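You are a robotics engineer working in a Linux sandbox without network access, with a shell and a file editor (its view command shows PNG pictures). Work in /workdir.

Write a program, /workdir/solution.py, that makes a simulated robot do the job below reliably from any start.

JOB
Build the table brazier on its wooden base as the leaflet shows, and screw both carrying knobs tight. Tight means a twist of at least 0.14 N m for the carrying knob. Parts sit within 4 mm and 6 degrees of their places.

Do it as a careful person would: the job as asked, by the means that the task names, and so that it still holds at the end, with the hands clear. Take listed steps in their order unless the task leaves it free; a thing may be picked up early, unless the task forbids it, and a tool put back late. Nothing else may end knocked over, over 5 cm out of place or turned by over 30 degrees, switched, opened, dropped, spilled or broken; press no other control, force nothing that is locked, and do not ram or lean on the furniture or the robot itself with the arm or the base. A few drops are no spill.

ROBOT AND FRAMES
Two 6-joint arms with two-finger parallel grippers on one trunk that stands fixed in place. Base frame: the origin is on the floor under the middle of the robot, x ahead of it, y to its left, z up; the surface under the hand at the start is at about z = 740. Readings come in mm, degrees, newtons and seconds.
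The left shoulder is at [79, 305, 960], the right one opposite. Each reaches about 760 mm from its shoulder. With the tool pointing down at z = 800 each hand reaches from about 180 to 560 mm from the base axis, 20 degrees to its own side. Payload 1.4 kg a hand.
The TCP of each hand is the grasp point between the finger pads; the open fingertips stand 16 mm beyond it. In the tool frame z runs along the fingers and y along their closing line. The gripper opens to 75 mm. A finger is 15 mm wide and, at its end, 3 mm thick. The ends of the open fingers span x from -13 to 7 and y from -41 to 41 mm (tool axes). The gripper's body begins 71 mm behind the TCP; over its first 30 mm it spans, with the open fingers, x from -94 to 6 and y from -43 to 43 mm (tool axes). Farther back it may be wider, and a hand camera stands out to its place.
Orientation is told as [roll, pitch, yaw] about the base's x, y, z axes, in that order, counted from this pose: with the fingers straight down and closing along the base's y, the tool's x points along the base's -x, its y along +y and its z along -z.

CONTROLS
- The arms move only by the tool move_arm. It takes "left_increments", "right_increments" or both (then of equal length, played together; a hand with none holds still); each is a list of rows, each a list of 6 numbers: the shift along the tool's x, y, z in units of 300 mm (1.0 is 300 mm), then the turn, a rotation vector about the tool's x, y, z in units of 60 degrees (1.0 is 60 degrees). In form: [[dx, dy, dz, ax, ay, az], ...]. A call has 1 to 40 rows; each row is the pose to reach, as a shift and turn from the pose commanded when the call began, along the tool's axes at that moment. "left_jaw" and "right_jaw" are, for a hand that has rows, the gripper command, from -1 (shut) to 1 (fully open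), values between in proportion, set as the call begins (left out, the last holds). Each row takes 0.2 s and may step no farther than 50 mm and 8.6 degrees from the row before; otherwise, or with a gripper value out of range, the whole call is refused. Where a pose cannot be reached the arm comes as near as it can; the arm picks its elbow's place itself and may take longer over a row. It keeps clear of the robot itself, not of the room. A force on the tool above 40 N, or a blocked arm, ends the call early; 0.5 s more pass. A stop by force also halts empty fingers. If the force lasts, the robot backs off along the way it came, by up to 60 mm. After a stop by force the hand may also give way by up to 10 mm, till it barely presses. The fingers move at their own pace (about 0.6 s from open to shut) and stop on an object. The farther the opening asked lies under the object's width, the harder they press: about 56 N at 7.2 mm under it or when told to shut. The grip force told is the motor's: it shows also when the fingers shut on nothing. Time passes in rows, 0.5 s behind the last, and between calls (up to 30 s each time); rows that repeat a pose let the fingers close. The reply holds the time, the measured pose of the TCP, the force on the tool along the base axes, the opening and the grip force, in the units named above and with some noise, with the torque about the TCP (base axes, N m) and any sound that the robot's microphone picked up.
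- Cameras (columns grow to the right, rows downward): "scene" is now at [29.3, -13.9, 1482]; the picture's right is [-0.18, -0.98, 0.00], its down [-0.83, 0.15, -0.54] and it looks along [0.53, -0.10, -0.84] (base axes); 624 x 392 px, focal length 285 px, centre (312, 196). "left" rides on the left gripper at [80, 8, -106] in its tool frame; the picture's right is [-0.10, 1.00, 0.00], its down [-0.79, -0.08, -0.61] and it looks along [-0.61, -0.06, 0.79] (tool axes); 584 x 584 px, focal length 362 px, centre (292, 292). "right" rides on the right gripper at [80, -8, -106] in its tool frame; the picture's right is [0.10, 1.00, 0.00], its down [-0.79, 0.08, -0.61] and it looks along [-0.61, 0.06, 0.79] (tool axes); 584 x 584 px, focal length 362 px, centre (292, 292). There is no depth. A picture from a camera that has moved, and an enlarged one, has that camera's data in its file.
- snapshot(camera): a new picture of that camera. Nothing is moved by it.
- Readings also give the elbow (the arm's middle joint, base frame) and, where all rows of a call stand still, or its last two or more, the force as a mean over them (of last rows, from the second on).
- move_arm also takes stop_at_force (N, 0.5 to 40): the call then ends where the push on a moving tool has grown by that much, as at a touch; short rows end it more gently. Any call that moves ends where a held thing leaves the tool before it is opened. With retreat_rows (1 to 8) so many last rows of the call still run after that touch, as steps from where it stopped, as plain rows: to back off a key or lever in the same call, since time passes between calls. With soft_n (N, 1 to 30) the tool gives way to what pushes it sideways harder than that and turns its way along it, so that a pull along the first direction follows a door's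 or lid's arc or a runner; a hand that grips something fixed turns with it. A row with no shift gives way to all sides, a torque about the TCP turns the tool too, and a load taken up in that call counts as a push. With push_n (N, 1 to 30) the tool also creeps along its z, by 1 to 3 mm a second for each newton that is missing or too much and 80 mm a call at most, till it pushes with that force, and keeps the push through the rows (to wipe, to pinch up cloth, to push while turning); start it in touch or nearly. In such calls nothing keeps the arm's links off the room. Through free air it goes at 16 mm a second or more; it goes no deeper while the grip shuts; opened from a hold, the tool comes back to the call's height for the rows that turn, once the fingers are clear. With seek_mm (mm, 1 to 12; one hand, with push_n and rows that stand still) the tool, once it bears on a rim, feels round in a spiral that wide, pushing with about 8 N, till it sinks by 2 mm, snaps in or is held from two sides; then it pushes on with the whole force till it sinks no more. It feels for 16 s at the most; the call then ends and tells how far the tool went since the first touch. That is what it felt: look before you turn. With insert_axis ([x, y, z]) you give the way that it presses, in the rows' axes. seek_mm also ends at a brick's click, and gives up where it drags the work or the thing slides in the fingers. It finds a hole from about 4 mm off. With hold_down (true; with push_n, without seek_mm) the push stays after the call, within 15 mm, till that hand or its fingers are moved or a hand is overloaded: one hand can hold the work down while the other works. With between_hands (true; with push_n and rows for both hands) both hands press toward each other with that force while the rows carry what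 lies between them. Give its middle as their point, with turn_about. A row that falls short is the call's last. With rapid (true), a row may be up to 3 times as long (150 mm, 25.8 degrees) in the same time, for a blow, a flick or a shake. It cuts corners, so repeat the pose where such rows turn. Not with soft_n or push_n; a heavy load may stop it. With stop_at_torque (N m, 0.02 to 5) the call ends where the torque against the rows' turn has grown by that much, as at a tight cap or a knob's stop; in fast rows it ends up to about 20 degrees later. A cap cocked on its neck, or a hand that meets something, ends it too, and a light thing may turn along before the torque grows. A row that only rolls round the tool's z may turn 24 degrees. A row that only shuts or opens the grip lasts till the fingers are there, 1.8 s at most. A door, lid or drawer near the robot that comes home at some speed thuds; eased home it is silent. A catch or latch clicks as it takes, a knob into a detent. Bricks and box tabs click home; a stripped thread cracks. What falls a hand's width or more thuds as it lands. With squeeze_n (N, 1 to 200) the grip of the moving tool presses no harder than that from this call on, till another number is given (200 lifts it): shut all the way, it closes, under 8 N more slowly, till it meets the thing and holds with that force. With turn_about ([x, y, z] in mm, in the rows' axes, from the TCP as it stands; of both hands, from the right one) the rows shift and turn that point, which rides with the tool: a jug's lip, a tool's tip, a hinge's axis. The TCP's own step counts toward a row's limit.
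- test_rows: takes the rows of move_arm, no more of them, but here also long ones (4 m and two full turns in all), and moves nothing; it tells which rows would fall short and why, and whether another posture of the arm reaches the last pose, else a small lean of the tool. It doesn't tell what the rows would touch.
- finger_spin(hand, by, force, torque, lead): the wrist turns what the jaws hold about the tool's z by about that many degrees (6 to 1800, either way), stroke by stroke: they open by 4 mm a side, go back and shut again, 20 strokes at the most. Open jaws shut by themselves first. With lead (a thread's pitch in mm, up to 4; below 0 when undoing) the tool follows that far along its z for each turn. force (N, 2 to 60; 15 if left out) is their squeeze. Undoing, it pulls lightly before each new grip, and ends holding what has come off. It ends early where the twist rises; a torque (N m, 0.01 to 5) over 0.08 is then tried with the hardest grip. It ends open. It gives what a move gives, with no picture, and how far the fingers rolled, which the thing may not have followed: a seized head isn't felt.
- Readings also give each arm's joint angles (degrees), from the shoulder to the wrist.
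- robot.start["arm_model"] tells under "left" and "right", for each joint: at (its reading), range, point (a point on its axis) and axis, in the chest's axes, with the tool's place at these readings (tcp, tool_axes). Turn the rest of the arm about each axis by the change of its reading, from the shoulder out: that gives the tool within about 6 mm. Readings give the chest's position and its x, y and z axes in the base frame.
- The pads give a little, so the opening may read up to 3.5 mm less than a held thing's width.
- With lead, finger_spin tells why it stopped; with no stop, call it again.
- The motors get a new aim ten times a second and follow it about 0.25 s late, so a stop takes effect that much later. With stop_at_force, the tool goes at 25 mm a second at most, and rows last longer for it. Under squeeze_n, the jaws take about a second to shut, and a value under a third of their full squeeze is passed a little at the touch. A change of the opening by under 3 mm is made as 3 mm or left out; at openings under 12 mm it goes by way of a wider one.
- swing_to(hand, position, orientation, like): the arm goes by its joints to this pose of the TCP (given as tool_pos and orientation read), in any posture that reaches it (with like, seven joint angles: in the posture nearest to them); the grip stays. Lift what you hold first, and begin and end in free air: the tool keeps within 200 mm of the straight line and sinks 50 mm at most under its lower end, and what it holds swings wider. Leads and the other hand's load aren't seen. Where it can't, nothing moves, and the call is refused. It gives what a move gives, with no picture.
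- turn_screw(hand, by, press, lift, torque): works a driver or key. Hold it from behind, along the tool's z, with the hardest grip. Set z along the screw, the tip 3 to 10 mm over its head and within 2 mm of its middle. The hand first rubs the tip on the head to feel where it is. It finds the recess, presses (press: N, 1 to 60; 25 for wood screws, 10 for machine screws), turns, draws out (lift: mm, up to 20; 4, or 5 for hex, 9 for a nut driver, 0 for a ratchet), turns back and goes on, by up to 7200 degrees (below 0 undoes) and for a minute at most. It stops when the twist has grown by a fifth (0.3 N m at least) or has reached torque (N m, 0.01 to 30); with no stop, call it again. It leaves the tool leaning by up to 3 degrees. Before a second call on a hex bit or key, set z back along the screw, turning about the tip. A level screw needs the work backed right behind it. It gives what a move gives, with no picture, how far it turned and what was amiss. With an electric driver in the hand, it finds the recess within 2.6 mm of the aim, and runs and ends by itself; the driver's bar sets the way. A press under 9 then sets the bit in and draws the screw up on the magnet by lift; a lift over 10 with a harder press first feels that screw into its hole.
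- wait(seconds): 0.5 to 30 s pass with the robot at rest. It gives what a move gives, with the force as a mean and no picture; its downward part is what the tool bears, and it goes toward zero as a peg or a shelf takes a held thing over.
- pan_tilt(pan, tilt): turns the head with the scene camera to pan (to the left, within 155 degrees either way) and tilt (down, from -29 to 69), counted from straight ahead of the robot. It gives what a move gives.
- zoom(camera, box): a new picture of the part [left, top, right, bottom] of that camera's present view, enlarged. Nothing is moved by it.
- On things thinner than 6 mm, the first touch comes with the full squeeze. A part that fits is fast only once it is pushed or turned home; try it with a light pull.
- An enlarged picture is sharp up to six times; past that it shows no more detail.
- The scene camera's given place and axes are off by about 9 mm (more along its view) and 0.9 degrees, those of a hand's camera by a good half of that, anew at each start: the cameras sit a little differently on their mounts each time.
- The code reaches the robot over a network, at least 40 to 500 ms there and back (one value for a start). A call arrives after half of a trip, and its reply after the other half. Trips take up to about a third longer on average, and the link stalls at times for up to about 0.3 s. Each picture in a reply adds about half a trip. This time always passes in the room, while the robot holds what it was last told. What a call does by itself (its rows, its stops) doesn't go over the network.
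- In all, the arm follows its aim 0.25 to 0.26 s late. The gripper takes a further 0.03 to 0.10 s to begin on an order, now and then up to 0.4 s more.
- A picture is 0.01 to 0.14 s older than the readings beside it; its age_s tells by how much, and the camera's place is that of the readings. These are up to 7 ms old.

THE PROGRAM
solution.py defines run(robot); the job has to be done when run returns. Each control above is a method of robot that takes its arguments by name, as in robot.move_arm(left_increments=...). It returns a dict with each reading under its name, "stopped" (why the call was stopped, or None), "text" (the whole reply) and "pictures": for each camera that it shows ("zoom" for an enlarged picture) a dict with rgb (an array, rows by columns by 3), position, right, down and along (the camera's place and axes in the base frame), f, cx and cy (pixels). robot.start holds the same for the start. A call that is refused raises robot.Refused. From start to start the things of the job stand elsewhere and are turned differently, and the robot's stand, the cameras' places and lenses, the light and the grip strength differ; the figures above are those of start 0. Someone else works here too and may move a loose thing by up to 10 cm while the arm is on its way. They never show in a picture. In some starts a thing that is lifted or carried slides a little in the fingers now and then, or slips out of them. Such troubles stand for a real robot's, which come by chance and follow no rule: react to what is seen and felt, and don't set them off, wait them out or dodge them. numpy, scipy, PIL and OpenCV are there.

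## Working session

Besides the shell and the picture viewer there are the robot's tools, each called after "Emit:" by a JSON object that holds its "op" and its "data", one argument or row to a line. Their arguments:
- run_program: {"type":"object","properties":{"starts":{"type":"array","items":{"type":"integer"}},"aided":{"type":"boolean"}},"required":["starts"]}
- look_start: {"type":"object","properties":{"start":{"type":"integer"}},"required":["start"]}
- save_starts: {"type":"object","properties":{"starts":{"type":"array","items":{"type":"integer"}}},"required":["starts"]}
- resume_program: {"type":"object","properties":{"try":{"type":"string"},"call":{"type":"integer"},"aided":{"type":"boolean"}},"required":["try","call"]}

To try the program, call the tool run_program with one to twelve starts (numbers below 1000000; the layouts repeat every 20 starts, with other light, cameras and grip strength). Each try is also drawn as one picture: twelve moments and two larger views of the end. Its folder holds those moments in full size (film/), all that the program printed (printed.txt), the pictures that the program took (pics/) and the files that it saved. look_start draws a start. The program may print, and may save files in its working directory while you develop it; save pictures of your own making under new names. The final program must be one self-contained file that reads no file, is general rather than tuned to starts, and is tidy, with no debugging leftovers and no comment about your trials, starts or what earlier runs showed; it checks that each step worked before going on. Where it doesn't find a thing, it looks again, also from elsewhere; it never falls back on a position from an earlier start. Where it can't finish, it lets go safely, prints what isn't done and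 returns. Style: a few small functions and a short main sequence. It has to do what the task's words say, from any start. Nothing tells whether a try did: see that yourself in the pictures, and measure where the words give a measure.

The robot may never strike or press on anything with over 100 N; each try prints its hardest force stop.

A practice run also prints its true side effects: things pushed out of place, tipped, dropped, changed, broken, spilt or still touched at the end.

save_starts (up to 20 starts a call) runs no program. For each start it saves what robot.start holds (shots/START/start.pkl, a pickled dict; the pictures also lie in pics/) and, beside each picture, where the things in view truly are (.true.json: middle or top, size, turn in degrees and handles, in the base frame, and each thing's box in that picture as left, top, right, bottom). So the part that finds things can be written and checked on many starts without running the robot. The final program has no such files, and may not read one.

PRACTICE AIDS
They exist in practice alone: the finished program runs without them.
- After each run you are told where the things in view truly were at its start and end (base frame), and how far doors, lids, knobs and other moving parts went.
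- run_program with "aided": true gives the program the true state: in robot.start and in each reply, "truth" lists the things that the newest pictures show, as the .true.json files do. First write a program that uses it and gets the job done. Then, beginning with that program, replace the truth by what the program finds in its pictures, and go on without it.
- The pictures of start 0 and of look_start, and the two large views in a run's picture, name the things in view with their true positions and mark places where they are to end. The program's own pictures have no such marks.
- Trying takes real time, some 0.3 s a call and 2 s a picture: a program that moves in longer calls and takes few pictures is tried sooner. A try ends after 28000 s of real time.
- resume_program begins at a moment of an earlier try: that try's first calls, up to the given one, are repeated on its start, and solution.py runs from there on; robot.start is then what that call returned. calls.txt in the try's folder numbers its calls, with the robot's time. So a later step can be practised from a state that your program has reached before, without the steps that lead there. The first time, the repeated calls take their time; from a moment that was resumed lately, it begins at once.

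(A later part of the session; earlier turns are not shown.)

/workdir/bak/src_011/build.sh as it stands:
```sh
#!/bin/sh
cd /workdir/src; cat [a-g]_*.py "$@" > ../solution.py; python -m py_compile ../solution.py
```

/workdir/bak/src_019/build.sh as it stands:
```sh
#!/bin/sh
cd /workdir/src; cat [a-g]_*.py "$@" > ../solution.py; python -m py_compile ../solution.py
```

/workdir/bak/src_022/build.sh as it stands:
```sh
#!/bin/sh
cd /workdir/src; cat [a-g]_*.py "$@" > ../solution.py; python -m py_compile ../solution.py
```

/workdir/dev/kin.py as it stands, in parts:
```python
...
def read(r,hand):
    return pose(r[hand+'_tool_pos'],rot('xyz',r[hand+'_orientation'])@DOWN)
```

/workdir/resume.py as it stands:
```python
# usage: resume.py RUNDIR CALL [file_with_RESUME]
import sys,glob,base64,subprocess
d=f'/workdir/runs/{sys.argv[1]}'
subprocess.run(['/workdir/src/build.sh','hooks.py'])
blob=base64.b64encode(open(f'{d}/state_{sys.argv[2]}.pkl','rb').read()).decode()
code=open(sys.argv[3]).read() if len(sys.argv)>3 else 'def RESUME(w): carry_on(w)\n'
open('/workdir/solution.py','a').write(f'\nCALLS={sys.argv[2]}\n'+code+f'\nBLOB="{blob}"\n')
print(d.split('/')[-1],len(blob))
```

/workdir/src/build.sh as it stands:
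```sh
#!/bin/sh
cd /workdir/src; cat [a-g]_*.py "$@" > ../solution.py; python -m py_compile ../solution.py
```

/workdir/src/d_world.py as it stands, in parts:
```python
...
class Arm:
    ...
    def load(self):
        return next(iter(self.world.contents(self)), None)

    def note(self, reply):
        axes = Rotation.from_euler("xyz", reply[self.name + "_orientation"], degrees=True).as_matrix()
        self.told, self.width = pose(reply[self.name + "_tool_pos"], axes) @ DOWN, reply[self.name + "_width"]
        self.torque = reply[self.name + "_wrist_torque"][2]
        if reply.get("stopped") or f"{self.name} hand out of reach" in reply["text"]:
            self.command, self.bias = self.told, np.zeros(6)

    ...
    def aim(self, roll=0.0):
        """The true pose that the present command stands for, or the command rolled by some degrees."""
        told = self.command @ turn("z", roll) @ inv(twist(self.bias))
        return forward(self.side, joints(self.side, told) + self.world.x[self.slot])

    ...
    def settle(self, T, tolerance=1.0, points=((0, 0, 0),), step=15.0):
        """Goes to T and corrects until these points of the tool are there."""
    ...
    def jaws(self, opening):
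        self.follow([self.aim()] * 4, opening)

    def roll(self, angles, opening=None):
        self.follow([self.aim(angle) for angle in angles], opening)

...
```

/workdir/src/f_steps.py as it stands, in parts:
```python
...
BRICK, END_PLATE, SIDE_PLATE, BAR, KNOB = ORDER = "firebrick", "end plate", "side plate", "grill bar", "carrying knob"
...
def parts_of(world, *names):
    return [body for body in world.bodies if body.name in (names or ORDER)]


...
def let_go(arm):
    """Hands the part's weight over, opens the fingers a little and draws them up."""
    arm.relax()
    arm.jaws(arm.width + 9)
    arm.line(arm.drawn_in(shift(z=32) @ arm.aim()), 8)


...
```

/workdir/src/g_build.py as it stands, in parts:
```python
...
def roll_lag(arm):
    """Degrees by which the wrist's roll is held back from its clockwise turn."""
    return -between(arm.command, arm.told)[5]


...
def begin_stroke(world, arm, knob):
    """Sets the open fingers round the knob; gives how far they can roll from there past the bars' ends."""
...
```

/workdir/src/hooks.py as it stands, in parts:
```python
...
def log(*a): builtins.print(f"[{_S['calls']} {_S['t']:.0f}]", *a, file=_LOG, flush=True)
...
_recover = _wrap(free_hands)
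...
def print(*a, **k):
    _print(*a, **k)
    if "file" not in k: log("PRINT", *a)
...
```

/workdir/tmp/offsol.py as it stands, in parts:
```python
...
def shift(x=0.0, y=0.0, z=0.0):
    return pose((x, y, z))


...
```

```bash
cd /workdir; sed -n 425,470p runs/022_start53/log.txt | sed -E 's/ sd \[[^]]*\]//; s/ +/ /g; s/\[ /[/g' | cut -c1-170; sed -n 570,578p runs/022_start53/calls.txt | cut -c1-250; echo; sed -n 572,578p runs/022_start52/calls.txt | cut -c1-250; ls runs/022_start53/film; sed -n 55,70p runs/022_start60/log.txt | sed -E 's/ sd \[[^]]*\]//; s/ +/ /g; s/\[ /[/g' | cut -c1-170
```

```text
[543 902] insert left base [0. 74. 33. 0.]
[545 908] fit 166 n=11 share 0.72 w 84 d [-0. -0.1 -0. -0. 0. -0.1] 0.3s
[545 908] fit 167 n=44 share 0.63 w 1253 d [1.1 2.7 2.6 0.8 -0. -0. ] 0.7s
[548 912] settle 3 err [-0.3 0.5 -1.3 -0.2 0.2 -0. ] bias [-4.6 2.9 -13. -1.9 -0.9 0.4] q [-38. 47. 37. 87. 5. 47.]
[549 912] fit 168 n=11 share 0.71 w 84 d [-0. -0.1 -0. -0.1 0. -0.1] 0.3s
[549 912] fit 169 n=44 share 0.64 w 1198 d [1.7 1.4 2.4 0.7 -0.1 -0.1] 0.6s
[550 914] settle 1 err [-0.4 0.2 -0.3 -0.3 0.4 -0.1] bias [-4.6 2.9 -13. -1.9 -0.9 0.4] q [-38. 47. 39. 86. 5. 47.]
[550 914] lower left [362. 27. 742. -88.] [0. 74. 33. 0.] 79
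[559 928] -> lower 2.4 [-0.7 1.2 2.4 1.1 -0.2 -0. ] aim [0. 74.]
[564 935] fit 170 n=55 share 0.54 w 1599 d [0.2 1.3 1.9 0.4 0.1 0.2] 1.0s
[564 935] fit 171 n=11 share 0.48 w 347 d [0.1 0.3 0.1 0.1 -0. -0.2] 0.3s
[564 935] -> mount [0.1 0.3 0.1 0.1 -0. -0.2]
[564 935] CHECKPOINT side plate 564
[564 935] mount side plate
[564 935] pick left side plate 0 [0. 0. 0. -0.]
[567 943] fit 172 n=28 share 0.61 w 1125 d [-3.1 1.7 -0.5 0. 0.7 0.1] 0.8s
[567 943] fit 173 n=11 share 0.51 w 392 d [0. 0.1 0. -0.1 0. -0.1] 0.2s
[569 946] fit 174 n=28 share 0.60 w 1090 d [-1.6 -0.9 -1.6 0.2 0.7 0. ] 0.7s
[569 946] fit 175 n=11 share 0.58 w 387 d [0. -0.8 0. -0.8 0. 0.2] 0.2s
[572 951] settle 2 err [0.3 0.2 -0.9 -0. -0. 0.2] bias [-0.7 0.5 2.1 0.1 0.1 0. ] q [1. 63. 29. 87. -1. 90.]
[573 953] settle 1 err [0.2 -0.7 1.2 0.2 -0. 0.2] bias [-0.7 0.5 2.1 0.1 0.1 0. ] q [1. 64. 33. 82. -1. 90.]
[575 956] STOP stopped in row 6 (left hand): the held thing left the tool; the commanded pose is now the measured one
[575 956] TROUBLE in pick the left arm stopped: stopped in row 6 (left hand): the held thing left the tool; the commanded pose is now the measured one
[575 956] TROUBLE in mount the left arm stopped: stopped in row 6 (left hand): the held thing left the tool; the commanded pose is now the measured one
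[575 956] PRINT Setback: the left arm stopped: stopped in row 6 (left hand): the held thing left the tool; the commanded pose is now the measured one
[575 956] CHECKPOINT recover 575
[575 956] free_hands 
[581 971] survey 
[583 972] find base 0.5
[584 972] fit 176 n=55 share 0.66 w 3096 d [-0.8 0.7 1.8 0. -0.1 -0.1] 1.1s
[584 972] -> find True [361. 29. 740. -87.]
[584 972] find plate rack 0.5
[585 972] fit 177 n=17 share 0.56 w 867 d [2.1 0.1 -1.5 -0. -0.1 -0. ] 0.5s
[585 972] -> find True [496. 357. 740. -91.]
[585 972] find bar rack 0.5
[586 972] fit 178 n=9 share 0.52 w 1434 d [0. 0.1 -1. 0.1 0.1 0. ] 0.5s
[586 972] -> find True [510. -323. 740. -103.]
[586 972] find side plate 0.5
[587 972] fit 179 n=11 share 0.05 w 574 d [8.1 -0.6 0. -0. 0. -0.1] 0.4s
[588 972] fit 180 n=11 share 0.05 w 583 d [1.1 5.2 0. 0. 0. -1.9] 0.4s
[589 972] fit 181 n=11 share 0.00 w 0 d [0. 0. 0. 0. 0. 0.] 0.0s
[590 972] fit 182 n=11 share 0.06 w 131 d [-2.5 -0.2 -0. 0. 0. -0.2] 0.4s
[591 972] fit 183 n=11 share 0.03 w 277 d [-12.6 -1. -0. 0. 0. -1.6] 0.4s
[592 972] fit 184 n=11 share 0.07 w 699 d [10.6 -0.3 0.1 -0. 0. 0.4] 0.5s
[593 972] fit 185 n=11 share 0.06 w 345 d [2.2 -0.6 0. -0. 0. -0. ] 0.4s
[593 972] -> find False [566. 358. 740. -91.]
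570 949.1 s move_arm
571 950.4 s move_arm
572 951.3 s move_arm
573 952.8 s move_arm
574 954.5 s move_arm
575 956.4 s move_arm
576 957.5 s wait
577 958.6 s move_arm
578 960.2 s move_arm

572 976.4 s move_arm
573 978.4 s move_arm
574 980.1 s move_arm
575 981.2 s wait
576 982.4 s move_arm
577 983.5 s wait
578 984.6 s move_arm
00_0s.png
01_52s.png
02_97s.png
03_157s.png
04_259s.png
05_409s.png
06_567s.png
07_763s.png
08_943s.png
09_992s.png
10_1019s.png
11_1034s.png
[47 99] CHECKPOINT bring_base 47
[47 99] pick left firebrick 0 [0. 0. 0. 0.]
[50 107] fit 30 n=1 share 0.73 w 219 d [-0.5 -0.1 -1. -0. 0.3 -0.3] 0.4s
[52 109] fit 31 n=1 share 0.72 w 221 d [-0.1 -0.6 -1. -0. 0.3 -0. ] 0.3s
[55 114] settle 2 err [1.2 -0.2 0.5 0.2 0.1 -0. ] bias [-0.4 -1.2 1.4 0.2 0.2 0.2] q [-25. 30. 100. 51. 1. 54.]
[56 115] settle 1 err [-0.7 -0.3 -0.8 0.1 0.1 0.1] bias [-0.4 -1.2 1.4 0.2 0.2 0.2] q [-25. 33. 101. 46. 1. 54.]
[59 120] settle 2 err [-0.3 -1. 2.1 0.4 0.1 0. ] bias [-1. 1. -4.8 -0.2 -0.2 0.2] q [-25. 29. 99. 52. 2. 54.]
[59 120] -> pick 53.5 [-0.6 0. -24.9 0. 0.1 0. ]
[59 120] set_down left [334. 383. 740. 90.]
[60 125] STOP stopped in row 20 (left hand): the held thing left the tool; the commanded pose is now the measured one
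[60 125] TROUBLE in set_down the left arm stopped: stopped in row 20 (left hand): the held thing left the tool; the commanded pose is now the measured one
[60 125] PRINT Setback: the left arm stopped: stopped in row 20 (left hand): the held thing left the tool; the commanded pose is now the measured one
[60 125] CHECKPOINT recover 60
[60 125] free_hands 
[66 136] survey 
[68 138] find base 0.5
```

View /workdir/runs/022_start53/film.png

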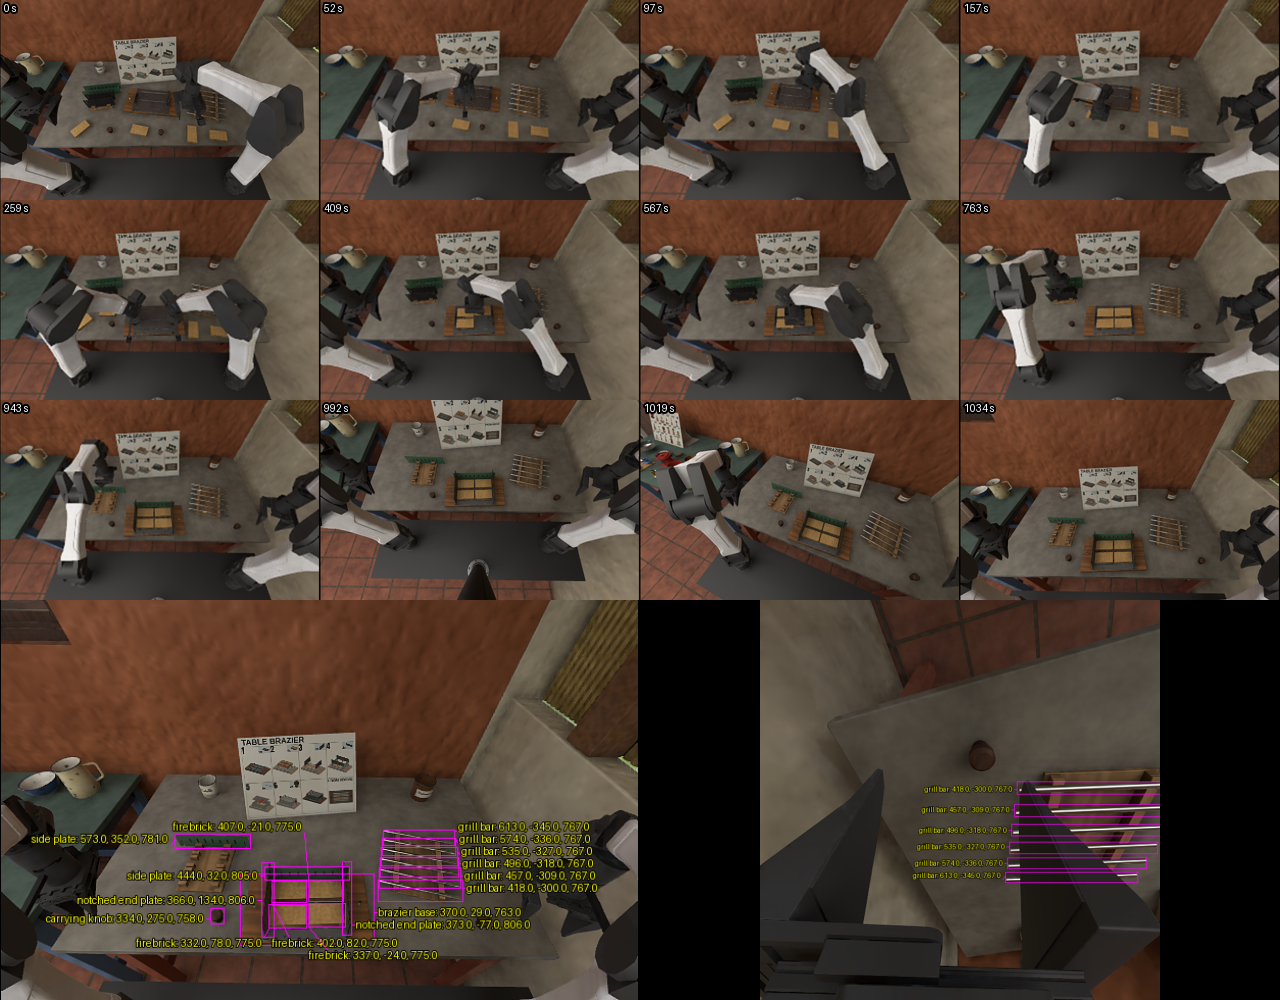

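```bash
cd /workdir; f(){ sed -n $2p runs/022_start$1/log.txt | sed -E 's/ sd \[[^]]*\]//; s/ +/ /g; s/\[ /[/g; s/left hand out of reach, approached as far as the arm can//; s/\(1 is at the shoulder\)//' | cut -c1-150; }; f 57 258,268; f 57 275,277; f 57 287,288;  f 57 300,312; grep "> calibrate" runs/022_start57/log.txt; echo; f 56 50,61; f 56 326,375
```

```text
[365 626] fit 109 n=11 share 0.55 w 330 d [-0. -0.1 0. -0.2 -0. 0.1] 0.2s
[372 634] settle 6 err [-0.1 -1.4 -1. 0.1 0.1 -0. ] bias [0.5 -1. -0.1 0.1 0.1 0.2] q [13. 67. 25. 82. 14. -102.]
[374 637] settle 2 err [0.9 -0.6 -1.8 0.2 0.2 0.2] bias [-0.1 -1. 1.8 0.1 0. 0.1] q [12. 70. 25. 80. 14. -102.]
[380 644] settle 5 err [-1.2 2.5 0.5 -0.8 -0.3 0.1] bias [7.2 -4.1 -13.1 1.2 1.9 0.7] q [13. 67. 24. 84. 14. -102.]
[380 644] -> pick 2.9 [16. 0. -54.1 0. -16.2 0. ]
[380 644] insert left base [0. 74. 33. 180.]
[382 651] fit 110 n=11 share 0.75 w 78 d [0. 0. 0. 0.1 0. 0. ] 0.3s
[382 651] fit 111 n=44 share 0.60 w 1497 d [2.2 0.5 -0.1 -0.2 -0.4 -0.1] 0.6s
[383 654] TEXT : row 7 (row 7: joint 6 at its end ; short by 14.0 mm and 1.0 degrees)
[384 655] TEXT : row 1 (row 1: joint 6 at its end ; short by 20.0 mm and 1.0 degrees)
[385 656] TEXT : row 1 (row 1: joint 6 at its end ; short by 12.0 mm and 2.0 degrees)
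[391 661] settle 9 err [-3.3 -1.7 -1.5 -0.5 0.4 1.1] bias [0. 0. 0. 0. 0. 0.] q [-26. 33. 67. 70. 13. -119.]
[392 661] fit 112 n=11 share 0.75 w 77 d [0. -0.1 -0. -0. 0. 0. ] 0.3s
[392 661] fit 113 n=44 share 0.59 w 1848 d [1.4 1.9 0.1 0.4 -0.3 -0.1] 0.7s
[401 670] settle 9 err [-3.2 -1.9 -1. -0.7 0.1 0.9] bias [0. 0. 0. 0. 0. 0.] q [-26. 33. 69. 68. 12. -120.]
[401 670] lower left [372. 28. 740. -87.] [0. 74. 33. 180.] 79
[412 680] TEXT : row 1 (row 1: joint 6 at its end ; short by 7.0 mm and 2.0 degrees)
[412 680] settle 9 err [-4.1 -1.2 2.1 -0.7 0.3 1. ] bias [0. 0. 0. 0. 0. 0.] q [-26. 32. 68. 68. 12. -120.]
[413 680] fit 114 n=11 share 0.75 w 78 d [0. -0. -0. 0. 0. 0.] 0.3s
[413 680] fit 115 n=44 share 0.59 w 1832 d [1.2 1.7 0.5 0.5 -0.2 -0. ] 0.7s
[414 682] TEXT : row 1 (row 1: joint 6 at its end ; short by 6.0 mm and 1.0 degrees)
[415 683] TEXT : row 1 (row 1: joint 6 at its end ; short by 9.0 mm and 2.0 degrees)
[416 684] TEXT : row 1 (row 1: joint 6 at its end ; short by 10.0 mm and 2.0 degrees)
[417 684] TEXT : row 1 (row 1: joint 6 at its end ; short by 10.0 mm and 2.0 degrees)
[418 685] TEXT : row 1 (row 1: joint 6 at its end ; short by 9.0 mm and 2.0 degrees)
[419 686] TEXT : row 1 (row 1: joint 6 at its end ; short by 9.0 mm and 2.0 degrees)
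[420 687] TEXT : row 1 (row 1: joint 6 at its end ; short by 9.0 mm and 2.0 degrees)
[421 688] TEXT : row 1 (row 1: joint 6 at its end ; short by 9.0 mm and 2.0 degrees)
[422 688] TEXT : row 1 (row 1: joint 6 at its end ; short by 8.0 mm and 2.0 degrees)
[38 66]   -> calibrate [ 1.4 -0.5  1.7  1.3  1.9  0.1] [0.3 0.4 0.7 0.4 0.2 0.6] [ 4.   1.9  9.4  0.2 -0.1 -0.1]
[47 103]   -> calibrate [-0.1  0.1  0.7  1.4 -0.6 -0.4] [0.3 0.4 0.7 0.4 0.2 0.6] [-3.9 -5.9  2.   0.2 -0.5  0.2]

[40 70] fit 26 n=18 share 0.67 w 1347 d [-1.6 8.1 3.8 -1. 2. 0.6] 0.6s
[42 76] fit 27 n=18 share 0.67 w 1263 d [1.2 2.4 0.7 0.3 0. -0. ] 0.6s
[44 85] fit 28 n=18 share 0.64 w 1407 d [-2.6 -2.3 1. -0.4 0.6 0.1] 0.6s
[46 93] fit 29 n=18 share 0.66 w 1467 d [1.5 0.6 -0.5 -0.1 -0.2 0.1] 0.6s
[47 100] -> calibrate [2.1 -0.6 1.4 -0.3 2.6 1.3] [0.3 0.4 0.6 0.4 0.2 0.6] [-2.8 3.2 3.4 -0.4 -0.3 -0.1]
[47 100] turn_upright carrying knob
[47 100] pick left carrying knob 0 [0. 0. 0. 165.]
[50 112] TEXT : row 4 (row 4: joint 6 at its end ; short by 6.0 mm and 2.0 degrees)
[51 112] fit 30 n=2 share 0.17 w 220 d [-5.8 6.2 0.3 0.1 0.1 0.4] 0.3s
[51 112] TROUBLE in pick the carrying knob is not where it was expected
[51 112] TROUBLE in turn_upright the carrying knob is not where it was expected
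[51 112] PRINT Setback: the carrying knob is not where it was expected
[457 717] CHECKPOINT side plate 457
[457 717] mount side plate
[457 717] pick left side plate 16 [0. 0. 0. 180.]
[460 728] fit 135 n=28 share 0.65 w 1114 d [0.3 4.8 0.3 0.3 -0.3 0.2] 0.7s
[460 728] fit 136 n=11 share 0.59 w 425 d [-0.1 -0.1 0. -0.2 0. 0. ] 0.2s
[462 730] fit 137 n=28 share 0.63 w 1002 d [0.9 -0.9 -1.1 0.5 -0.2 -0.1] 0.7s
[462 730] fit 138 n=11 share 0.58 w 391 d [0. 0.3 0. 0.3 0. 0.1] 0.2s
[466 736] settle 3 err [-0.7 -0.7 -1.8 0.4 -0.1 -0.1] bias [3. 1. 1.4 -0.1 0.2 0.2] q [13. 63. 32. 77. 16. -100.]
[468 738] settle 2 err [-1.1 -0.1 -0.2 0.3 -0.1 -0.1] bias [2.4 3.5 7.6 -0.9 0.2 0.2] q [13. 65. 35. 73. 16. -100.]
[473 744] settle 4 err [-0.2 0.8 -2. -0.1 -0.2 0.1] bias [12.2 -2.7 -9. 0.9 2.2 0.8] q [13. 63. 32. 78. 16. -100.]
[473 744] -> pick 2.8 [14.6 0. -54.5 0. -16.2 0. ]
[473 744] insert left base [0. -74. 33. 0.]
[474 751] TEXT : row 31 (row 31: joint 4 at its end ; short by 4.0 mm and 3.0 degrees)
[474 751] TROUBLE in insert the left arm stopped: row 1 steps farther than a row can; nothing moved
[474 751] TROUBLE in mount the left arm stopped: row 1 steps farther than a row can; nothing moved
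[474 751] PRINT Setback: the left arm stopped: row 1 steps farther than a row can; nothing moved
[474 751] CHECKPOINT recover 474
[474 751] free_hands 
[478 755] put_back left
[478 755] insert left plate rack [-0. 69. 10. -180.]
[479 756] TEXT : row 1 (row 1: joint 4 at its end ; short by 7.0 mm and 0.0 degrees)
[480 756] fit 139 n=11 share 0.67 w 74 d [-0. -0. 0. 0. -0. -0.] 0.3s
[480 756] fit 140 n=17 share 0.71 w 460 d [1.9 -6.8 -4.5 -0.2 -0.5 0.2] 0.4s
[488 768] settle 8 err [-0.1 -0.5 1. 0.2 -0.1 0.2] bias [18.8 -12.9 0.4 3.6 4. 0.8] q [13. 61. 23. 89. 16. -100.]
[489 768] fit 141 n=11 share 0.72 w 74 d [0. 0. 0. -0. 0. -0.] 0.3s
[489 768] fit 142 n=17 share 0.71 w 655 d [2.3 0.9 2.2 0.8 -0.3 0.5] 0.4s
[498 776] TROUBLE in insert something is in the way of the left hand
[498 776] TROUBLE in put_back something is in the way of the left hand
[498 776] TROUBLE in free_hands something is in the way of the left hand
[498 776] PRINT Setback: something is in the way of the left hand
[498 776] CHECKPOINT recover 498
[498 776] free_hands 
[502 781] put_back left
[502 781] insert left plate rack [-0. 69. 10. -180.]
[504 783] fit 143 n=11 share 0.72 w 74 d [0. -0. 0. -0. 0. 0.] 0.3s
[504 783] fit 144 n=17 share 0.70 w 704 d [-0.1 -0.6 1.8 0.4 -0.3 0.6] 0.4s
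[513 791] settle 9 err [-0.3 2.2 -0.2 -0.2 -0.1 0.1] bias [20. -13.2 -1.5 3.7 4.4 0.8] q [13. 61. 21. 90. 16. -100.]
[514 791] fit 145 n=11 share 0.71 w 74 d [0. -0. 0. -0. 0. -0.] 0.2s
[514 791] fit 146 n=17 share 0.71 w 652 d [1.6 2.4 2.1 0.7 -0.4 0.3] 0.4s
[516 793] settle 2 err [-0.4 1. -0.5 0.1 0.2 -0. ] bias [20. -13.8 -0.4 3.6 4.4 0.8] q [13. 61. 23. 88. 16. -100.]
[516 793] lower left [530. 317. 742. -65.] [-0. 69. 10. -180.] 79
[524 806] -> lower 17.2 [1.3 2.3 17.2 -0.4 0.5 -0. ] aim [-0. 69.1]
[525 807] settle 1 err [-0.3 1.5 -4.4 0.6 0.6 0.2] bias [20. -13.8 -0.4 3.6 4.4 0.8] q [13. 62. 34. 76. 16. -100.]
[526 807] fit 147 n=11 share 0.72 w 74 d [0. 0. 0. -0. 0. 0.] 0.2s
[526 807] fit 148 n=17 share 0.69 w 486 d [0.4 -3.1 0.1 0.6 -0.2 0.3] 0.3s
[535 815] settle 9 err [-1.1 0.1 0.3 -0.1 0. -0.1] bias [20. -16. 5.2 3. 3.7 0.6] q [13. 60. 37. 74. 16. -100.]
[535 815] lower left [525. 316. 740. -65.] [3. 69. 10. -180.] 24.2
[537 818] -> lower 18.5 [-0.9 -1.7 18.5 -0.3 0.6 0. ] aim [2.6 69.1]
[538 820] settle 1 err [0. 0. -0.8 -0.1 0.5 -0. ] bias [20. -16. 5.2 3. 3.7 0.6] q [13. 60. 37. 75. 16. -100.]
[539 820] fit 149 n=11 share 0.73 w 74 d [0. -0. 0. -0. 0. -0.] 0.2s
```

```bash
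cd /workdir; python - <<'E'
import pickle
s=pickle.load(open('shots/0/start.pkl','rb'))
for j in s['arm_model']['left']['joints'] if 'joints' in s['arm_model']['left'] else s['arm_model']['left']: print(j)
E
f(){ sed -n $2p runs/022_start$1/log.txt | sed -E 's/ sd \[[^]]*\]//; s/ +/ /g; s/\[ /[/g; s/left hand out of reach, approached as far as the arm can//; s/\(1 is at the shoulder\)//' | cut -c1-150; }; grep -n -A4 "find carrying" runs/022_start56/log.txt | head -30 | sed -E 's/ sd \[[^]]*\]//; s/ +/ /g; s/\[ /[/g'| cut -c1-120
```

```text
at
range
point
axis
slides
tcp
tool_axes
```

```bash
cd /workdir; f(){ sed -n $2p runs/022_start$1/log.txt | sed -E 's/ sd \[[^]]*\]//; s/ +/ /g; s/\[ /[/g; s/left hand out of reach, approached as far as the arm can//; s/\(1 is at the shoulder\)//' | cut -c1-150; }; grep -n "mount carrying\|tighten\|bring_base\|slide" runs/022_start55/log.txt | head; f 55 505,560; f 55 655,668
```

```text
55:[47 107] CHECKPOINT bring_base 47
89:[111 228] slide  base  
98:[136 275]   -> slide [344. -13. 740. -98.]
497:[678 1195] CHECKPOINT tighten 678
498:[678 1195] tighten  carrying knob
666:[1029 1737]   TROUBLE in tighten a carrying knob does not come tight
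754:[1108 1869] CHECKPOINT tighten 1108
755:[1108 1869] tighten  carrying knob
889:[1373 2313]   TROUBLE in tighten a carrying knob does not come tight
917:[1389 2337] CHECKPOINT tighten 1389
[690 1215] stroke 0.48 0.14 30.9 11.3 92 57
[692 1218] stroke 0.49 0.12 31.3 7.9 92 57
[694 1221] stroke 0.49 0.13 31.0 9.4 92 57
[696 1224] stroke 0.69 0.14 31.0 15.4 92 57
[698 1227] stroke 0.59 0.09 30.9 11.4 92 57
[700 1231] stroke 0.39 0.12 31.3 7.3 92 57
[702 1234] stroke 0.59 0.1 31.0 9.2 92 57
[704 1237] stroke 0.79 0.12 31.0 15.0 92 57
[706 1240] stroke 0.39 0.13 30.9 11.3 92 57
[708 1243] stroke 0.19 0.1 31.3 7.8 92 57
[710 1246] stroke 0.29 0.09 31.0 9.1 92 57
[712 1250] stroke 0.49 0.08 31.0 11.5 92 57
[714 1253] stroke 0.79 0.1 31.0 10.7 92 57
[716 1256] stroke 0.69 0.11 31.0 13.7 92 57
[718 1259] stroke 0.29 0.14 31.0 10.8 92 57
[719 1260] is_tight left 
[721 1263] -> is_tight False lag 0.69 T 0.12 idle [0.49, 0.12] 30.4
[723 1266] stroke 0.49 0.12 31.2 9.3 92 57
[725 1268] stroke 0.09 0.14 31.0 14.5 92 57
[727 1272] stroke 0.28 0.15 30.9 11.4 92 57
[729 1275] stroke 0.39 0.12 31.0 15.0 92 57
[731 1278] stroke 0.59 0.13 30.9 11.4 92 57
[733 1281] stroke 0.19 0.11 31.3 7.7 92 57
[735 1284] stroke 0.19 0.13 31.0 9.0 92 57
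[737 1287] stroke 0.28 0.11 31.0 14.1 92 57
[739 1290] stroke 0.19 0.12 31.0 11.1 92 57
[741 1293] stroke 0.58 0.12 31.0 12.1 92 57
[743 1297] stroke 0.59 0.08 31.0 11.2 92 57
[745 1301] stroke 0.59 0.11 31.0 14.5 92 57
[747 1304] stroke 0.29 0.09 31.0 11.2 92 57
[749 1307] stroke 0.48 0.11 31.0 11.6 92 57
[751 1311] stroke 0.89 0.13 31.0 12.2 92 57
[753 1314] stroke 0.49 0.13 31.0 11.2 92 57
[754 1316] is_tight left 
[756 1318] -> is_tight False lag 0.98 T 0.04 idle [0.49, 0.12] 30.4
[758 1322] stroke 0.49 0.12 31.2 9.9 92 57
[760 1325] stroke 0.49 0.16 31.0 11.6 92 57
[762 1328] stroke 0.29 0.1 31.0 14.7 92 57
[764 1332] stroke 0.59 0.13 31.0 11.2 92 57
[766 1335] stroke 0.19 0.17 31.0 14.5 92 57
[768 1338] stroke 0.59 0.12 30.9 11.6 92 57
[770 1341] stroke 0.89 0.1 31.3 7.7 92 57
[772 1344] stroke 0.69 0.14 31.0 9.0 92 57
[774 1348] stroke 0.68 0.12 31.0 14.4 92 57
[776 1351] stroke 0.59 0.09 30.8 11.0 92 57
[778 1354] stroke 0.49 0.11 31.2 7.1 92 57
[780 1358] stroke 0.79 0.11 31.0 11.4 92 57
[782 1361] stroke 0.48 0.09 31.0 11.5 92 57
[784 1364] stroke 0.69 0.13 30.8 11.2 92 57
[786 1368] stroke 0.78 0.09 31.0 7.4 92 57
[788 1371] stroke 0.49 0.08 31.0 6.8 92 57
[789 1373] is_tight left 
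[791 1376] -> is_tight False lag 0.89 T 0.05 idle [0.49, 0.12] 30.4
[793 1379] stroke 0.39 0.12 30.9 8.1 92 57
[795 1382] stroke 0.49 0.07 31.0 11.8 92 57
[797 1386] stroke 0.18 0.12 30.8 11.2 92 57
[1006 1703] stroke 1.19 0.13 31.0 11.3 92 57
[1008 1706] stroke 1.49 0.24 30.9 11.3 92 57
[1009 1707] is_tight left 
[1013 1712] -> is_tight False lag 1.99 T 0.22 idle [0.69, 0.12] 30.3
[1015 1716] stroke 1.08 0.26 30.9 10.0 92 57
[1017 1719] stroke 1.18 0.13 30.8 9.6 92 57
[1019 1722] stroke 1.19 0.16 31.0 10.8 92 57
[1020 1724] is_tight left 
[1024 1729] -> is_tight False lag 1.99 T 0.21 idle [0.78, 0.13] 30.1
[1026 1732] stroke 1.19 0.21 31.0 10.0 92 57
[1028 1736] stroke 0.99 0.1 30.8 10.7 92 57
[1029 1737] TROUBLE in tighten a carrying knob does not come tight
[1029 1737] PRINT Setback: a carrying knob does not come tight
[1029 1737] CHECKPOINT recover 1029
```

```bash
cd /workdir; python - <<'E'
import pickle
s=pickle.load(open('shots/0/start.pkl','rb'))
print(s['arm_model']['left']['range'])
E
grep -n -A3 "find  *carrying" runs/022_start56/log.txt | head -24 | sed -E 's/ sd \[[^]]*\]//; s/ +/ /g; s/\[ /[/g'| cut -c1-120; grep -n "> is_tight" runs/022_start55/log.txt | sed -n 4,40p | cut -c1-110; sed -n 484,504p runs/022_start55/log.txt | sed -E 's/ sd \[[^]]*\]//; s/ +/ /g; s/\[ /[/g'| cut -c1-150;  sed -n 736,762p runs/022_start55/log.txt | sed -E 's/ sd \[[^]]*\]//; s/ +/ /g; s/\[ /[/g'| cut -c1-150
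```

```text
[[-148.0, 173.0], [-88.0, 118.0], [0.0, 0.0], [2.0, 175.0], [-88.0, 88.0], [2.0, 178.0], [-118.0, 118.0]]
31:[27 20] find carrying knob 0.5
32-[28 20] fit 16 n=2 share 0.62 w 227 d [1.3 -1.5 0.9 0. 0. 0. ] 0.3s
33-[28 20] fit 17 n=2 share 0.29 w 225 d [3.2 -4.1 0.3 0. 0. -0. ] 0.2s
34-[28 20] fit 18 n=2 share 0.63 w 231 d [1.4 -1.6 0.5 0. 0. -0.9] 0.2s
--
36:[28 20] find carrying knob 0.5
37-[29 20] fit 19 n=2 share 0.49 w 29 d [25.9 17.3 0.5 -0. -0. 0. ] 0.3s
38-[29 20] fit 20 n=2 share 0.50 w 35 d [19.6 18.3 0.4 -0. 0. 0. ] 0.2s
39-[29 20] fit 21 n=2 share 0.50 w 35 d [19.6 18.4 0.3 0. -0. -0.1] 0.2s
--
86:[67 129] find carrying knob 0.5
87-[68 129] fit 38 n=2 share 0.37 w 37 d [-15.5 -0.4 -0.1 -0. -0. -0. ] 0.3s
88-[68 129] fit 39 n=2 share 0.37 w 46 d [-20.4 0.4 -0.2 0. -0. 0. ] 0.2s
89-[68 129] fit 40 n=2 share 0.38 w 37 d [-15.6 -0.5 -0.1 -0. 0. 0. ] 0.2s
--
94:[69 129] find carrying knob 0.5
95-[70 129] fit 44 n=2 share 0.64 w 224 d [0. -0.2 0.7 -0. 0. 0. ] 0.3s
96-[70 129] fit 45 n=2 share 0.29 w 226 d [6. 0.1 0.6 -0. 0. 0. ] 0.2s
97-[70 129] fit 46 n=2 share 0.64 w 224 d [0.2 -0.2 0.3 -0. 0. 0.2] 0.2s
--
491:[739 1033] find carrying knob 0.5
492-[740 1033] fit 186 n=2 share 0.65 w 242 d [6. -1.2 0.8 -0. 0. -0. ] 0.4s
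493-[740 1033] fit 187 n=2 share 0.33 w 234 d [8.7 -0.7 0.1 -0. 0. 0. ] 0.2s
494-[740 1033] fit 188 n=2 share 0.64 w 242 d [6.3 -1.2 0.3 -0. 0. -0.8] 0.2s
575:[828 1434]   -> is_tight False lag 1.99 T 0.22 idle [0.49, 0.12] 30.3
579:[837 1447]   -> is_tight False lag 1.69 T 0.24 idle [0.49, 0.12] 30.3
582:[844 1456]   -> is_tight False lag 1.79 T 0.26 idle [0.49, 0.12] 30.1
586:[853 1469]   -> is_tight False lag 1.89 T 0.24 idle [0.49, 0.12] 30.1
590:[862 1482]   -> is_tight False lag 1.59 T 0.26 idle [0.49, 0.12] 30.3
593:[869 1492]   -> is_tight False lag 2.09 T 0.29 idle [0.49, 0.12] 30.3
596:[876 1502]   -> is_tight False lag 1.59 T 0.16 idle [0.49, 0.12] 30.1
599:[883 1511]   -> is_tight False lag 1.69 T 0.23 idle [0.49, 0.12] 30.1
602:[890 1521]   -> is_tight False lag 1.8 T 0.26 idle [0.49, 0.12] 30.3
607:[901 1538]   -> is_tight False lag 1.98 T 0.22 idle [0.58, 0.12] 30.3
610:[908 1548]   -> is_tight False lag 1.69 T 0.29 idle [0.59, 0.12] 30.3
613:[915 1558]   -> is_tight False lag 1.79 T 0.22 idle [0.59, 0.12] 30.1
616:[922 1568]   -> is_tight False lag 1.78 T 0.2 idle [0.59, 0.12] 30.3
620:[931 1581]   -> is_tight False lag 1.78 T 0.3 idle [0.59, 0.12] 30.3
627:[946 1606]   -> is_tight False lag 1.89 T 0.3 idle [0.59, 0.12] 30.1
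631:[955 1619]   -> is_tight False lag 1.79 T 0.27 idle [0.59, 0.12] 30.1
634:[962 1629]   -> is_tight False lag 1.89 T 0.25 idle [0.59, 0.12] 30.3
641:[977 1654]   -> is_tight False lag 1.99 T 0.24 idle [0.59, 0.12] 30.3
645:[986 1667]   -> is_tight False lag 1.94 T 0.25 idle [0.64, 0.12] 30.3
658:[1013 1712]   -> is_tight False lag 1.99 T 0.22 idle [0.69, 0.12] 30.3
663:[1024 1729]   -> is_tight False lag 1.99 T 0.21 idle [0.78, 0.13] 30.1
778:[1153 1948]   -> is_tight False lag 1.89 T 0.21 idle [1.09, 0.16] 30.3
796:[1188 2006]   -> is_tight False lag 1.9 T 0.2 idle [1.1, 0.19] 30.3
814:[1225 2067]   -> is_tight False lag 1.99 T 0.3 idle [1.1, 0.2] 30.1
832:[1260 2126]   -> is_tight False lag 1.99 T 0.34 idle [1.1, 0.2] 30.4
850:[1297 2189]   -> is_tight False lag 2.24 T 0.26 idle [1.15, 0.2] 30.3
868:[1332 2246]   -> is_tight False lag 1.89 T 0.33 idle [1.19, 0.21] 30.4
886:[1368 2305]   -> is_tight False lag 2.0 T 0.38 idle [1.1, 0.21] 30.4
941:[1436 2422]   -> is_tight False lag 1.93 T 0.25 idle [1.14, 0.14] 30.3
959:[1471 2481]   -> is_tight False lag 1.93 T 0.24 idle [1.14, 0.15] 30.4
977:[1506 2541]   -> is_tight False lag 1.64 T 0.29 idle [1.04, 0.15] 30.3
995:[1541 2601]   -> is_tight False lag 1.84 T 0.24 idle [1.04, 0.15] 30.4
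1013:[1576 2662]   -> is_tight False lag 1.64 T 0.2 idle [1.04, 0.15] 30.3
1031:[1612 2722]   -> is_tight False lag 1.64 T 0.21 idle [1.04, 0.15] 30.3
1049:[1647 2785]   -> is_tight False lag 1.83 T 0.24 idle [1.04, 0.14] 30.3
1104:[1711 2894]   -> is_tight False lag 2.1 T 0.27 idle [1.2, 0.15] 30.4
1122:[1746 2956]   -> is_tight False lag 2.0 T 0.3 idle [1.2, 0.14] 30.3
[661 1169] -> pick 30.4 [0.1 0. -36. 0. 0.1 0. ]
[661 1169] insert left base [-150. 0. 20. 170.]
[663 1175] fit 210 n=2 share 0.60 w 92 d [0.3 0. -0.7 -0. 0.2 0. ] 0.3s
[663 1175] fit 211 n=72 share 0.55 w 693 d [1.7 -0.8 0.9 -0.1 -0.6 -0.2] 0.8s
[666 1179] settle 3 err [0. 0.1 -0.6 -0. -0.2 -0. ] bias [2.1 -2.8 0.5 0.3 0.2 0.1] q [-22. 26. 97. 56. -1. -94.]
[667 1179] fit 212 n=2 share 0.45 w 91 d [0.2 0.1 -0.3 -0.1 0.1 0. ] 0.3s
[667 1179] fit 213 n=72 share 0.51 w 610 d [2.5 -0.8 1.6 0.1 -0.7 -0.3] 0.7s
[670 1184] settle 3 err [-0.2 -0.4 0.1 0.1 -0.1 -0.1] bias [2.2 -0.6 1.8 -0.3 0.3 0.2] q [-22. 26. 98. 55. -1. -94.]
[670 1184] lower left [346. -12. 742. -98.] [-150. 0. 20. 170.] 19
[673 1188] -> lower 6.7 [0.3 1.1 6.7 0.5 -0.1 -0. ] aim [-150. 0.]
[678 1195] fit 214 n=74 share 0.51 w 858 d [1.4 -0.9 1.2 -0.1 -0.6 -0.1] 1.0s
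[678 1195] fit 215 n=2 share 0.60 w 165 d [0.2 0.1 1.1 -0. 0. 0. ] 0.3s
[678 1195] -> mount [0.2 0.1 7.1 -0. 0. 0. ]
[678 1195] CHECKPOINT tighten 678
[678 1195] tighten carrying knob
[681 1200] fit 216 n=74 share 0.58 w 1006 d [1. 0.4 0.2 -0.1 -0.5 -0. ] 1.0s
[681 1200] fit 217 n=2 share 0.66 w 180 d [-0. 0. 0.1 0. -0.2 0. ] 0.2s
[684 1205] settle 2 err [-0.3 0.5 0.2 -0. -0.3 -0.1] bias [0.5 1. 1.4 -0.3 0.2 0.1] q [-22. 25. 96. 58. -1. -94.]
[685 1207] settle 1 err [0.1 -0.4 -0.9 -0. 0.1 -0.1] bias [0.5 1. 1.4 -0.3 0.2 0.1] q [-22. 28. 98. 53. -1. -94.]
[686 1208] settle 1 err [0.6 -0.4 -0.4 0. 0.2 0.1] bias [0.5 1. 1.4 -0.3 0.2 0.1] q [-22. 28. 99. 52. -1. -97.]
[688 1211] stroke 0.29 0.04 31.0 11.1 92 57
[1090 1843] settle 3 err [0.6 0.4 1.2 -0.2 0.1 0.1] bias [1.3 -1.5 -1.8 0. -0.1 0.3] q [46. 46. 52. 85. 0. -38.]
[1091 1843] fit 250 n=1 share 0.75 w 45 d [0. 0. 0. -0. -0. -0.1] 0.2s
[1091 1843] fit 251 n=73 share 0.45 w 1194 d [-0.9 -0. 2.1 -0.1 -0.4 -0.2] 0.8s
[1097 1850] settle 6 err [-0.4 0.3 -0.2 0.1 -0.2 -0. ] bias [1.8 -0.8 -5.7 0.5 -0.2 -0.2] q [46. 46. 53. 84. 1. -37.]
[1097 1850] lower right [350. -10. 742. -98.] [0. 12. 106. 180.] 14
[1099 1853] -> lower 1.4 [-0.1 1.5 1.4 -0.2 -0.3 0.2] aim [0. 11.5]
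[1104 1860] fit 252 n=74 share 0.50 w 1597 d [-1.5 -0.7 2. -0. 0.1 0.1] 0.8s
[1104 1860] fit 253 n=1 share 0.75 w 127 d [0.1 0.1 0. -0. -0. -0. ] 0.2s
[1104 1860] -> mount [0.1 0.1 0. -0. -0. -0. ]
[1104 1860] crooked_bars 
[1108 1869] fit 254 n=74 share 0.64 w 3621 d [1. -2.3 0.4 0. -0.1 0.1] 1.2s
[1108 1869] fit 255 n=1 share 0.71 w 168 d [-0.1 -0. -0. 0. -0. -0.1] 0.1s
[1108 1869] fit 256 n=1 share 0.66 w 168 d [0.2 -0.1 -0.1 0. 0. -0. ] 0.1s
[1108 1869] fit 257 n=1 share 0.64 w 168 d [1.4 -0.1 -0.1 0. 0. 0. ] 0.1s
[1108 1869] fit 258 n=1 share 0.63 w 168 d [-0.1 -0. -0.1 0. -0. -0. ] 0.1s
[1108 1869] fit 259 n=1 share 0.65 w 168 d [0.3 -0. -0. -0. 0. 0. ] 0.1s
[1108 1869] fit 260 n=1 share 0.64 w 167 d [0.1 -0. -0.1 -0. 0. 0. ] 0.1s
[1108 1869] -> crooked_bars 0 [[0.6, 0.4, -1.5, 1.6, 0.1, -0.1], [0.4, 0.5, -0.0, 0.6, 0.8, -0.6], [-0.2, -0.4, -0.1, -0.4, -0.1, -0.4]]
[1108 1869] CHECKPOINT tighten 1108
[1108 1869] tighten carrying knob
[1111 1880] fit 261 n=74 share 0.49 w 987 d [2.7 -0.8 0.2 0.1 -0.5 -0.2] 0.9s
[1111 1880] fit 262 n=2 share 0.60 w 188 d [-0.5 -0. -6. 0. -0.5 0. ] 0.2s
[1114 1886] settle 2 err [0.1 1.4 0.6 -0.1 -0.1 0.3] bias [1.5 0.4 0.9 -0.3 -0.1 0.1] q [-22. 25. 97. 56. -1. -95.]
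[1115 1887] settle 1 err [0.5 0.2 -0.6 -0. -0.1 0.3] bias [1.5 0.4 0.9 -0.3 -0.1 0.1] q [-22. 29. 99. 51. -1. -95.]
[1118 1890] settle 3 err [0.6 -0.1 0.7 -0. -0.1 -0.2] bias [1.2 -0.1 -1.5 -0. 0.1 -0.3] q [-22. 28. 99. 52. -1. -97.]
[1120 1893] stroke 1.3 0.17 31.0 10.8 92 57
[1122 1896] stroke 1.49 0.28 30.9 10.6 92 57
```

```bash
cd /workdir; for d in runs/019_* runs/022_*; do if grep -q "is_tight True" $d/log.txt; then echo $d; grep -B3 "> is_tight True" $d/log.txt | grep -v "^--" | grep -v "] is_tight" | sed -E 's/^\[[0-9 ]*\] +//; s/-> is_tight//' | tr '\n' '|' | cut -c1-420; echo; fi; done
```

```text
runs/019_start43
stroke 1.09 0.17 30.8 11.4 105 66|stroke 1.69 0.31 30.8 14.3 105 66| True lag 2.89 T 0.44 idle [0.59, 0.12] 30.4|stroke 0.9 0.21 30.8 13.3 -65 -93|stroke 1.7 0.37 30.8 14.1 -65 -93| True lag 3.3 T 0.51 idle [0.5, 0.1] 30.1|

runs/019_start45
stroke 0.65 0.14 31.2 7.4 103 64|stroke 1.74 0.26 31.2 12.6 103 64| True lag 2.46 T 0.37 idle [0.46, 0.1] 30.4| False lag 2.53 T 0.39 idle [0.53, 0.12] 30.4|stroke 1.22 0.2 31.2 10.1 -66 -97| True lag 2.73 T 0.33 idle [0.53, 0.12] 30.4|

runs/019_start48
stroke 0.62 0.13 30.8 9.3 104 65|stroke 0.52 0.15 30.8 9.9 104 65| True lag 3.22 T 0.63 idle [0.22, 0.12] 30.2|stroke 0.97 0.18 30.8 10.2 -65 -95|stroke 1.17 0.15 31.1 7.4 -65 -95| True lag 2.76 T 0.37 idle [0.66, 0.12] 30.5|

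runs/019_start50
stroke 0.56 0.14 31.1 6.4 98 65|stroke 0.87 0.13 31.0 10.6 98 65| True lag 3.06 T 0.54 idle [0.16, 0.11] 30.4| False lag 1.74 T 0.23 idle [0.44, 0.1] 30.2|stroke 1.26 0.22 31.0 9.9 -64 -93| True lag 2.54 T 0.35 idle [0.44, 0.1] 30.2|

runs/022_start54
 False lag 1.27 T 0.17 idle [0.47, 0.1] 30.2|stroke 1.17 0.23 31.0 13.7 102 68| True lag 3.27 T 0.44 idle [0.47, 0.1] 30.2|stroke 0.82 0.12 31.0 15.0 -62 -91|stroke 1.52 0.31 31.0 11.5 -62 -91| True lag 3.42 T 0.53 idle [0.62, 0.11] 30.2|

runs/022_start58
 False lag 1.81 T 0.39 idle [0.51, 0.13] 30.4|stroke 0.95 0.2 31.0 11.6 104 69| True lag 3.42 T 0.55 idle [0.52, 0.13] 30.4| False lag 1.9 T 0.2 idle [0.69, 0.13] 30.4|stroke 1.48 0.17 31.0 10.5 -61 -90| True lag 3.69 T 0.5 idle [0.69, 0.13] 30.4|

runs/022_start59
 False lag 1.71 T 0.22 idle [0.3, 0.1] 30.6|stroke 1.08 0.11 30.9 12.8 98 66| True lag 3.2 T 0.41 idle [0.3, 0.1] 30.2|stroke 1.07 0.12 30.8 11.9 -64 -94|stroke 1.17 0.15 30.8 13.2 -64 -94| True lag 2.72 T 0.35 idle [0.63, 0.11] 30.6|

runs/022_start60
 False lag 2.51 T 0.33 idle [0.71, 0.12] 30.2|stroke 1.5 0.2 30.8 12.5 98 64| True lag 2.8 T 0.34 idle [0.71, 0.12] 30.2| False lag 2.53 T 0.18 idle [0.93, 0.13] 30.5|stroke 1.55 0.13 30.8 12.6 -66 -99| True lag 3.83 T 0.49 idle [0.93, 0.13] 30.5|

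runs/022_start61
stroke 0.64 0.32 30.7 11.0 101 68|stroke 1.54 0.36 30.9 16.5 101 68| True lag 3.25 T 0.62 idle [0.35, 0.12] 30.2| False lag 1.94 T 0.24 idle [0.44, 0.12] 30.4|stroke 1.03 0.17 30.7 12.7 -62 -92| True lag 2.63 T 0.37 idle [0.44, 0.12] 30.4|

runs/022_start62
stroke 0.35 0.11 30.8 12.3 101 66|stroke 1.36 0.29 31.0 16.2 101 66| True lag 3.46 T 0.55 idle [0.56, 0.11] 30.2| False lag 1.37 T 0.24 idle [0.57, 0.09] 30.2|stroke 1.27 0.18 30.8 12.9 -64 -94| True lag 2.77 T 0.45 idle [0.57, 0.09] 30.2|

runs/022_start64
stroke 0.69 0.2 30.5 15.5 104 63|stroke 1.49 0.26 30.8 12.7 104 63| True lag 3.59 T 0.5 idle [0.69, 0.13] 30.2| False lag 1.95 T 0.21 idle [0.45, 0.12] 30.2|stroke 1.95 0.31 31.1 16.1 -67 -87| True lag 3.35 T 0.41 idle [0.45, 0.12] 30.2|
```

```bash
cd /workdir; cat > tmp/r2.py <<'E'
def RESUME(w):
    arm = w.arms[1]; knob = parts_of(w, KNOB)[0]
    def truth(tag):
        r = w.robot.snapshot(camera="left")
        t = [x for x in r["truth"] if "knob" in str(x.get("name", x))] if isinstance(r["truth"], list) else r["truth"]
        log(tag, "lag", round(roll_lag(arm), 2), "T", arm.torque, "w", arm.width, "F", r["left_grip_force"], str(t)[:420])
    _recover(w)
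    for depth in (0, 6):
        begin_stroke(w, arm, knob)
        if depth: arm.settle(shift(z=-depth) @ arm.aim(), 1)
        truth("open")
        arm.jaws(0); truth("shut")
        for k in range(6):
            arm.roll([2.5] * 2); truth(f"roll {k}")
            if arm.torque > 0.55: break
        w.robot.wait(seconds=3); arm.note(_S["reply"]); truth("waited")
        let_go(arm)
E
python resume.py 022_start55 1029 tmp/r2.py
```

```text
022_start55 197580
```

Emit:
{"op": "resume_program", "data": {
  "try": "022_start55",
  "call": 1029,
  "aided": true
}}

```text
start 55: the program ran to its end; ended at 1777 s after 22 calls; force stops 0; side effects: none; picture: runs/023_start55/film.png
truly, at the start (base frame, mm): brazier base middle [494.0, -34.0, 763.0], turned -94.0 degrees; firebrick middle [290.0, 443.0, 751.0], turned 163.0 degrees; firebrick middle [296.0, 266.0, 751.0], turned -23.0 degrees; firebrick middle [308.0, -103.0, 751.0], turned -68.0 degrees; firebrick middle [257.0, -304.0, 751.0], turned -155.0 degrees; notched end plate middle [432.0, 246.0, 792.0], turned -67.0 degrees; side plate middle [517.0, 282.0, 781.0], turned -67.0 degrees; notched end plate middle [475.0, 264.0, 792.0], turned -67.0 degrees; side plate middle [560.0, 299.0, 781.0], turned -67.0 degrees; grill bar middle [394.0, -366.0, 767.0], turned -88.0 degrees; grill bar middle [434.0, -364.0, 767.0], turned -88.0 degrees; grill bar middle [473.0, -363.0, 767.0], turned -88.0 degrees; grill bar middle [513.0, -361.0, 767.0], turned -88.0 degrees; grill bar middle [553.0, -360.0, 767.0], turned -88.0 degrees; grill bar middle [593.0, -358.0, 767.0], turned -88.0 degrees; carrying knob middle [307.0, 30.0, 758.0], turned 42.0 degrees
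truly, at the end (base frame, mm): brazier base middle [349.0, -17.0, 763.0], turned -99.0 degrees; firebrick middle [392.0, 28.0, 775.0], turned 81.0 degrees; firebrick middle [323.0, 40.0, 775.0], turned -99.0 degrees; firebrick middle [374.0, -73.0, 775.0], turned 81.0 degrees; firebrick middle [306.0, -62.0, 775.0], turned -99.0 degrees; notched end plate middle [331.0, -121.0, 806.0], turned -10.0 degrees; side plate middle [421.0, -29.0, 805.0], turned -99.0 degrees; notched end plate middle [366.0, 88.0, 806.0], turned -10.0 degrees; side plate middle [276.0, -5.0, 805.0], turned -99.0 degrees; grill bar middle [405.0, -27.0, 846.0], turned 81.0 degrees; grill bar middle [382.0, -23.0, 846.0], turned 81.0 degrees; grill bar middle [360.0, -21.0, 846.0], turned 81.0 degrees; grill bar middle [337.0, -16.0, 846.0], turned 81.0 degrees; grill bar middle [314.0, -12.0, 846.0], turned -99.0 degrees; grill bar middle [291.0, -7.0, 846.0], turned -99.0 degrees; carrying knob middle [322.0, -541.0, 758.0], turned 41.0 degrees
Traceback (most recent call last):
  File "solution.py", line 1622, in run
    try: RESUME(_load(robot, BLOB, CALLS)) if "RESUME" in globals() else _run(robot)
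         ~~~~~~^^^^^^^^^^^^^^^^^^^^^^^^^^^
  File "solution.py", line 1637, in RESUME
    truth("open")
    ~~~~~^^^^^^^^
  File "solution.py", line 1632, in truth
    log(tag, "lag", round(roll_lag(arm), 2), "T", arm.torque, "w", arm.width, "F", r["left_grip_force"], str(t)[:420])
                                                                                   ~^^^^^^^^^^^^^^^^^^^
KeyError: 'left_grip_force'
```

```bash
cd /workdir; python - <<'E'
s=open('tmp/r2.py').read()
s=s.replace('''        r = w.robot.snapshot(camera="left")''','''        F = _S["reply"].get("left_grip_force")
        r = w.robot.snapshot(camera="left")''').replace('r["left_grip_force"]','F')
open('tmp/r2.py','w').write(s)
E
python resume.py 022_start55 1029 tmp/r2.py
```

```text
022_start55 197580
```

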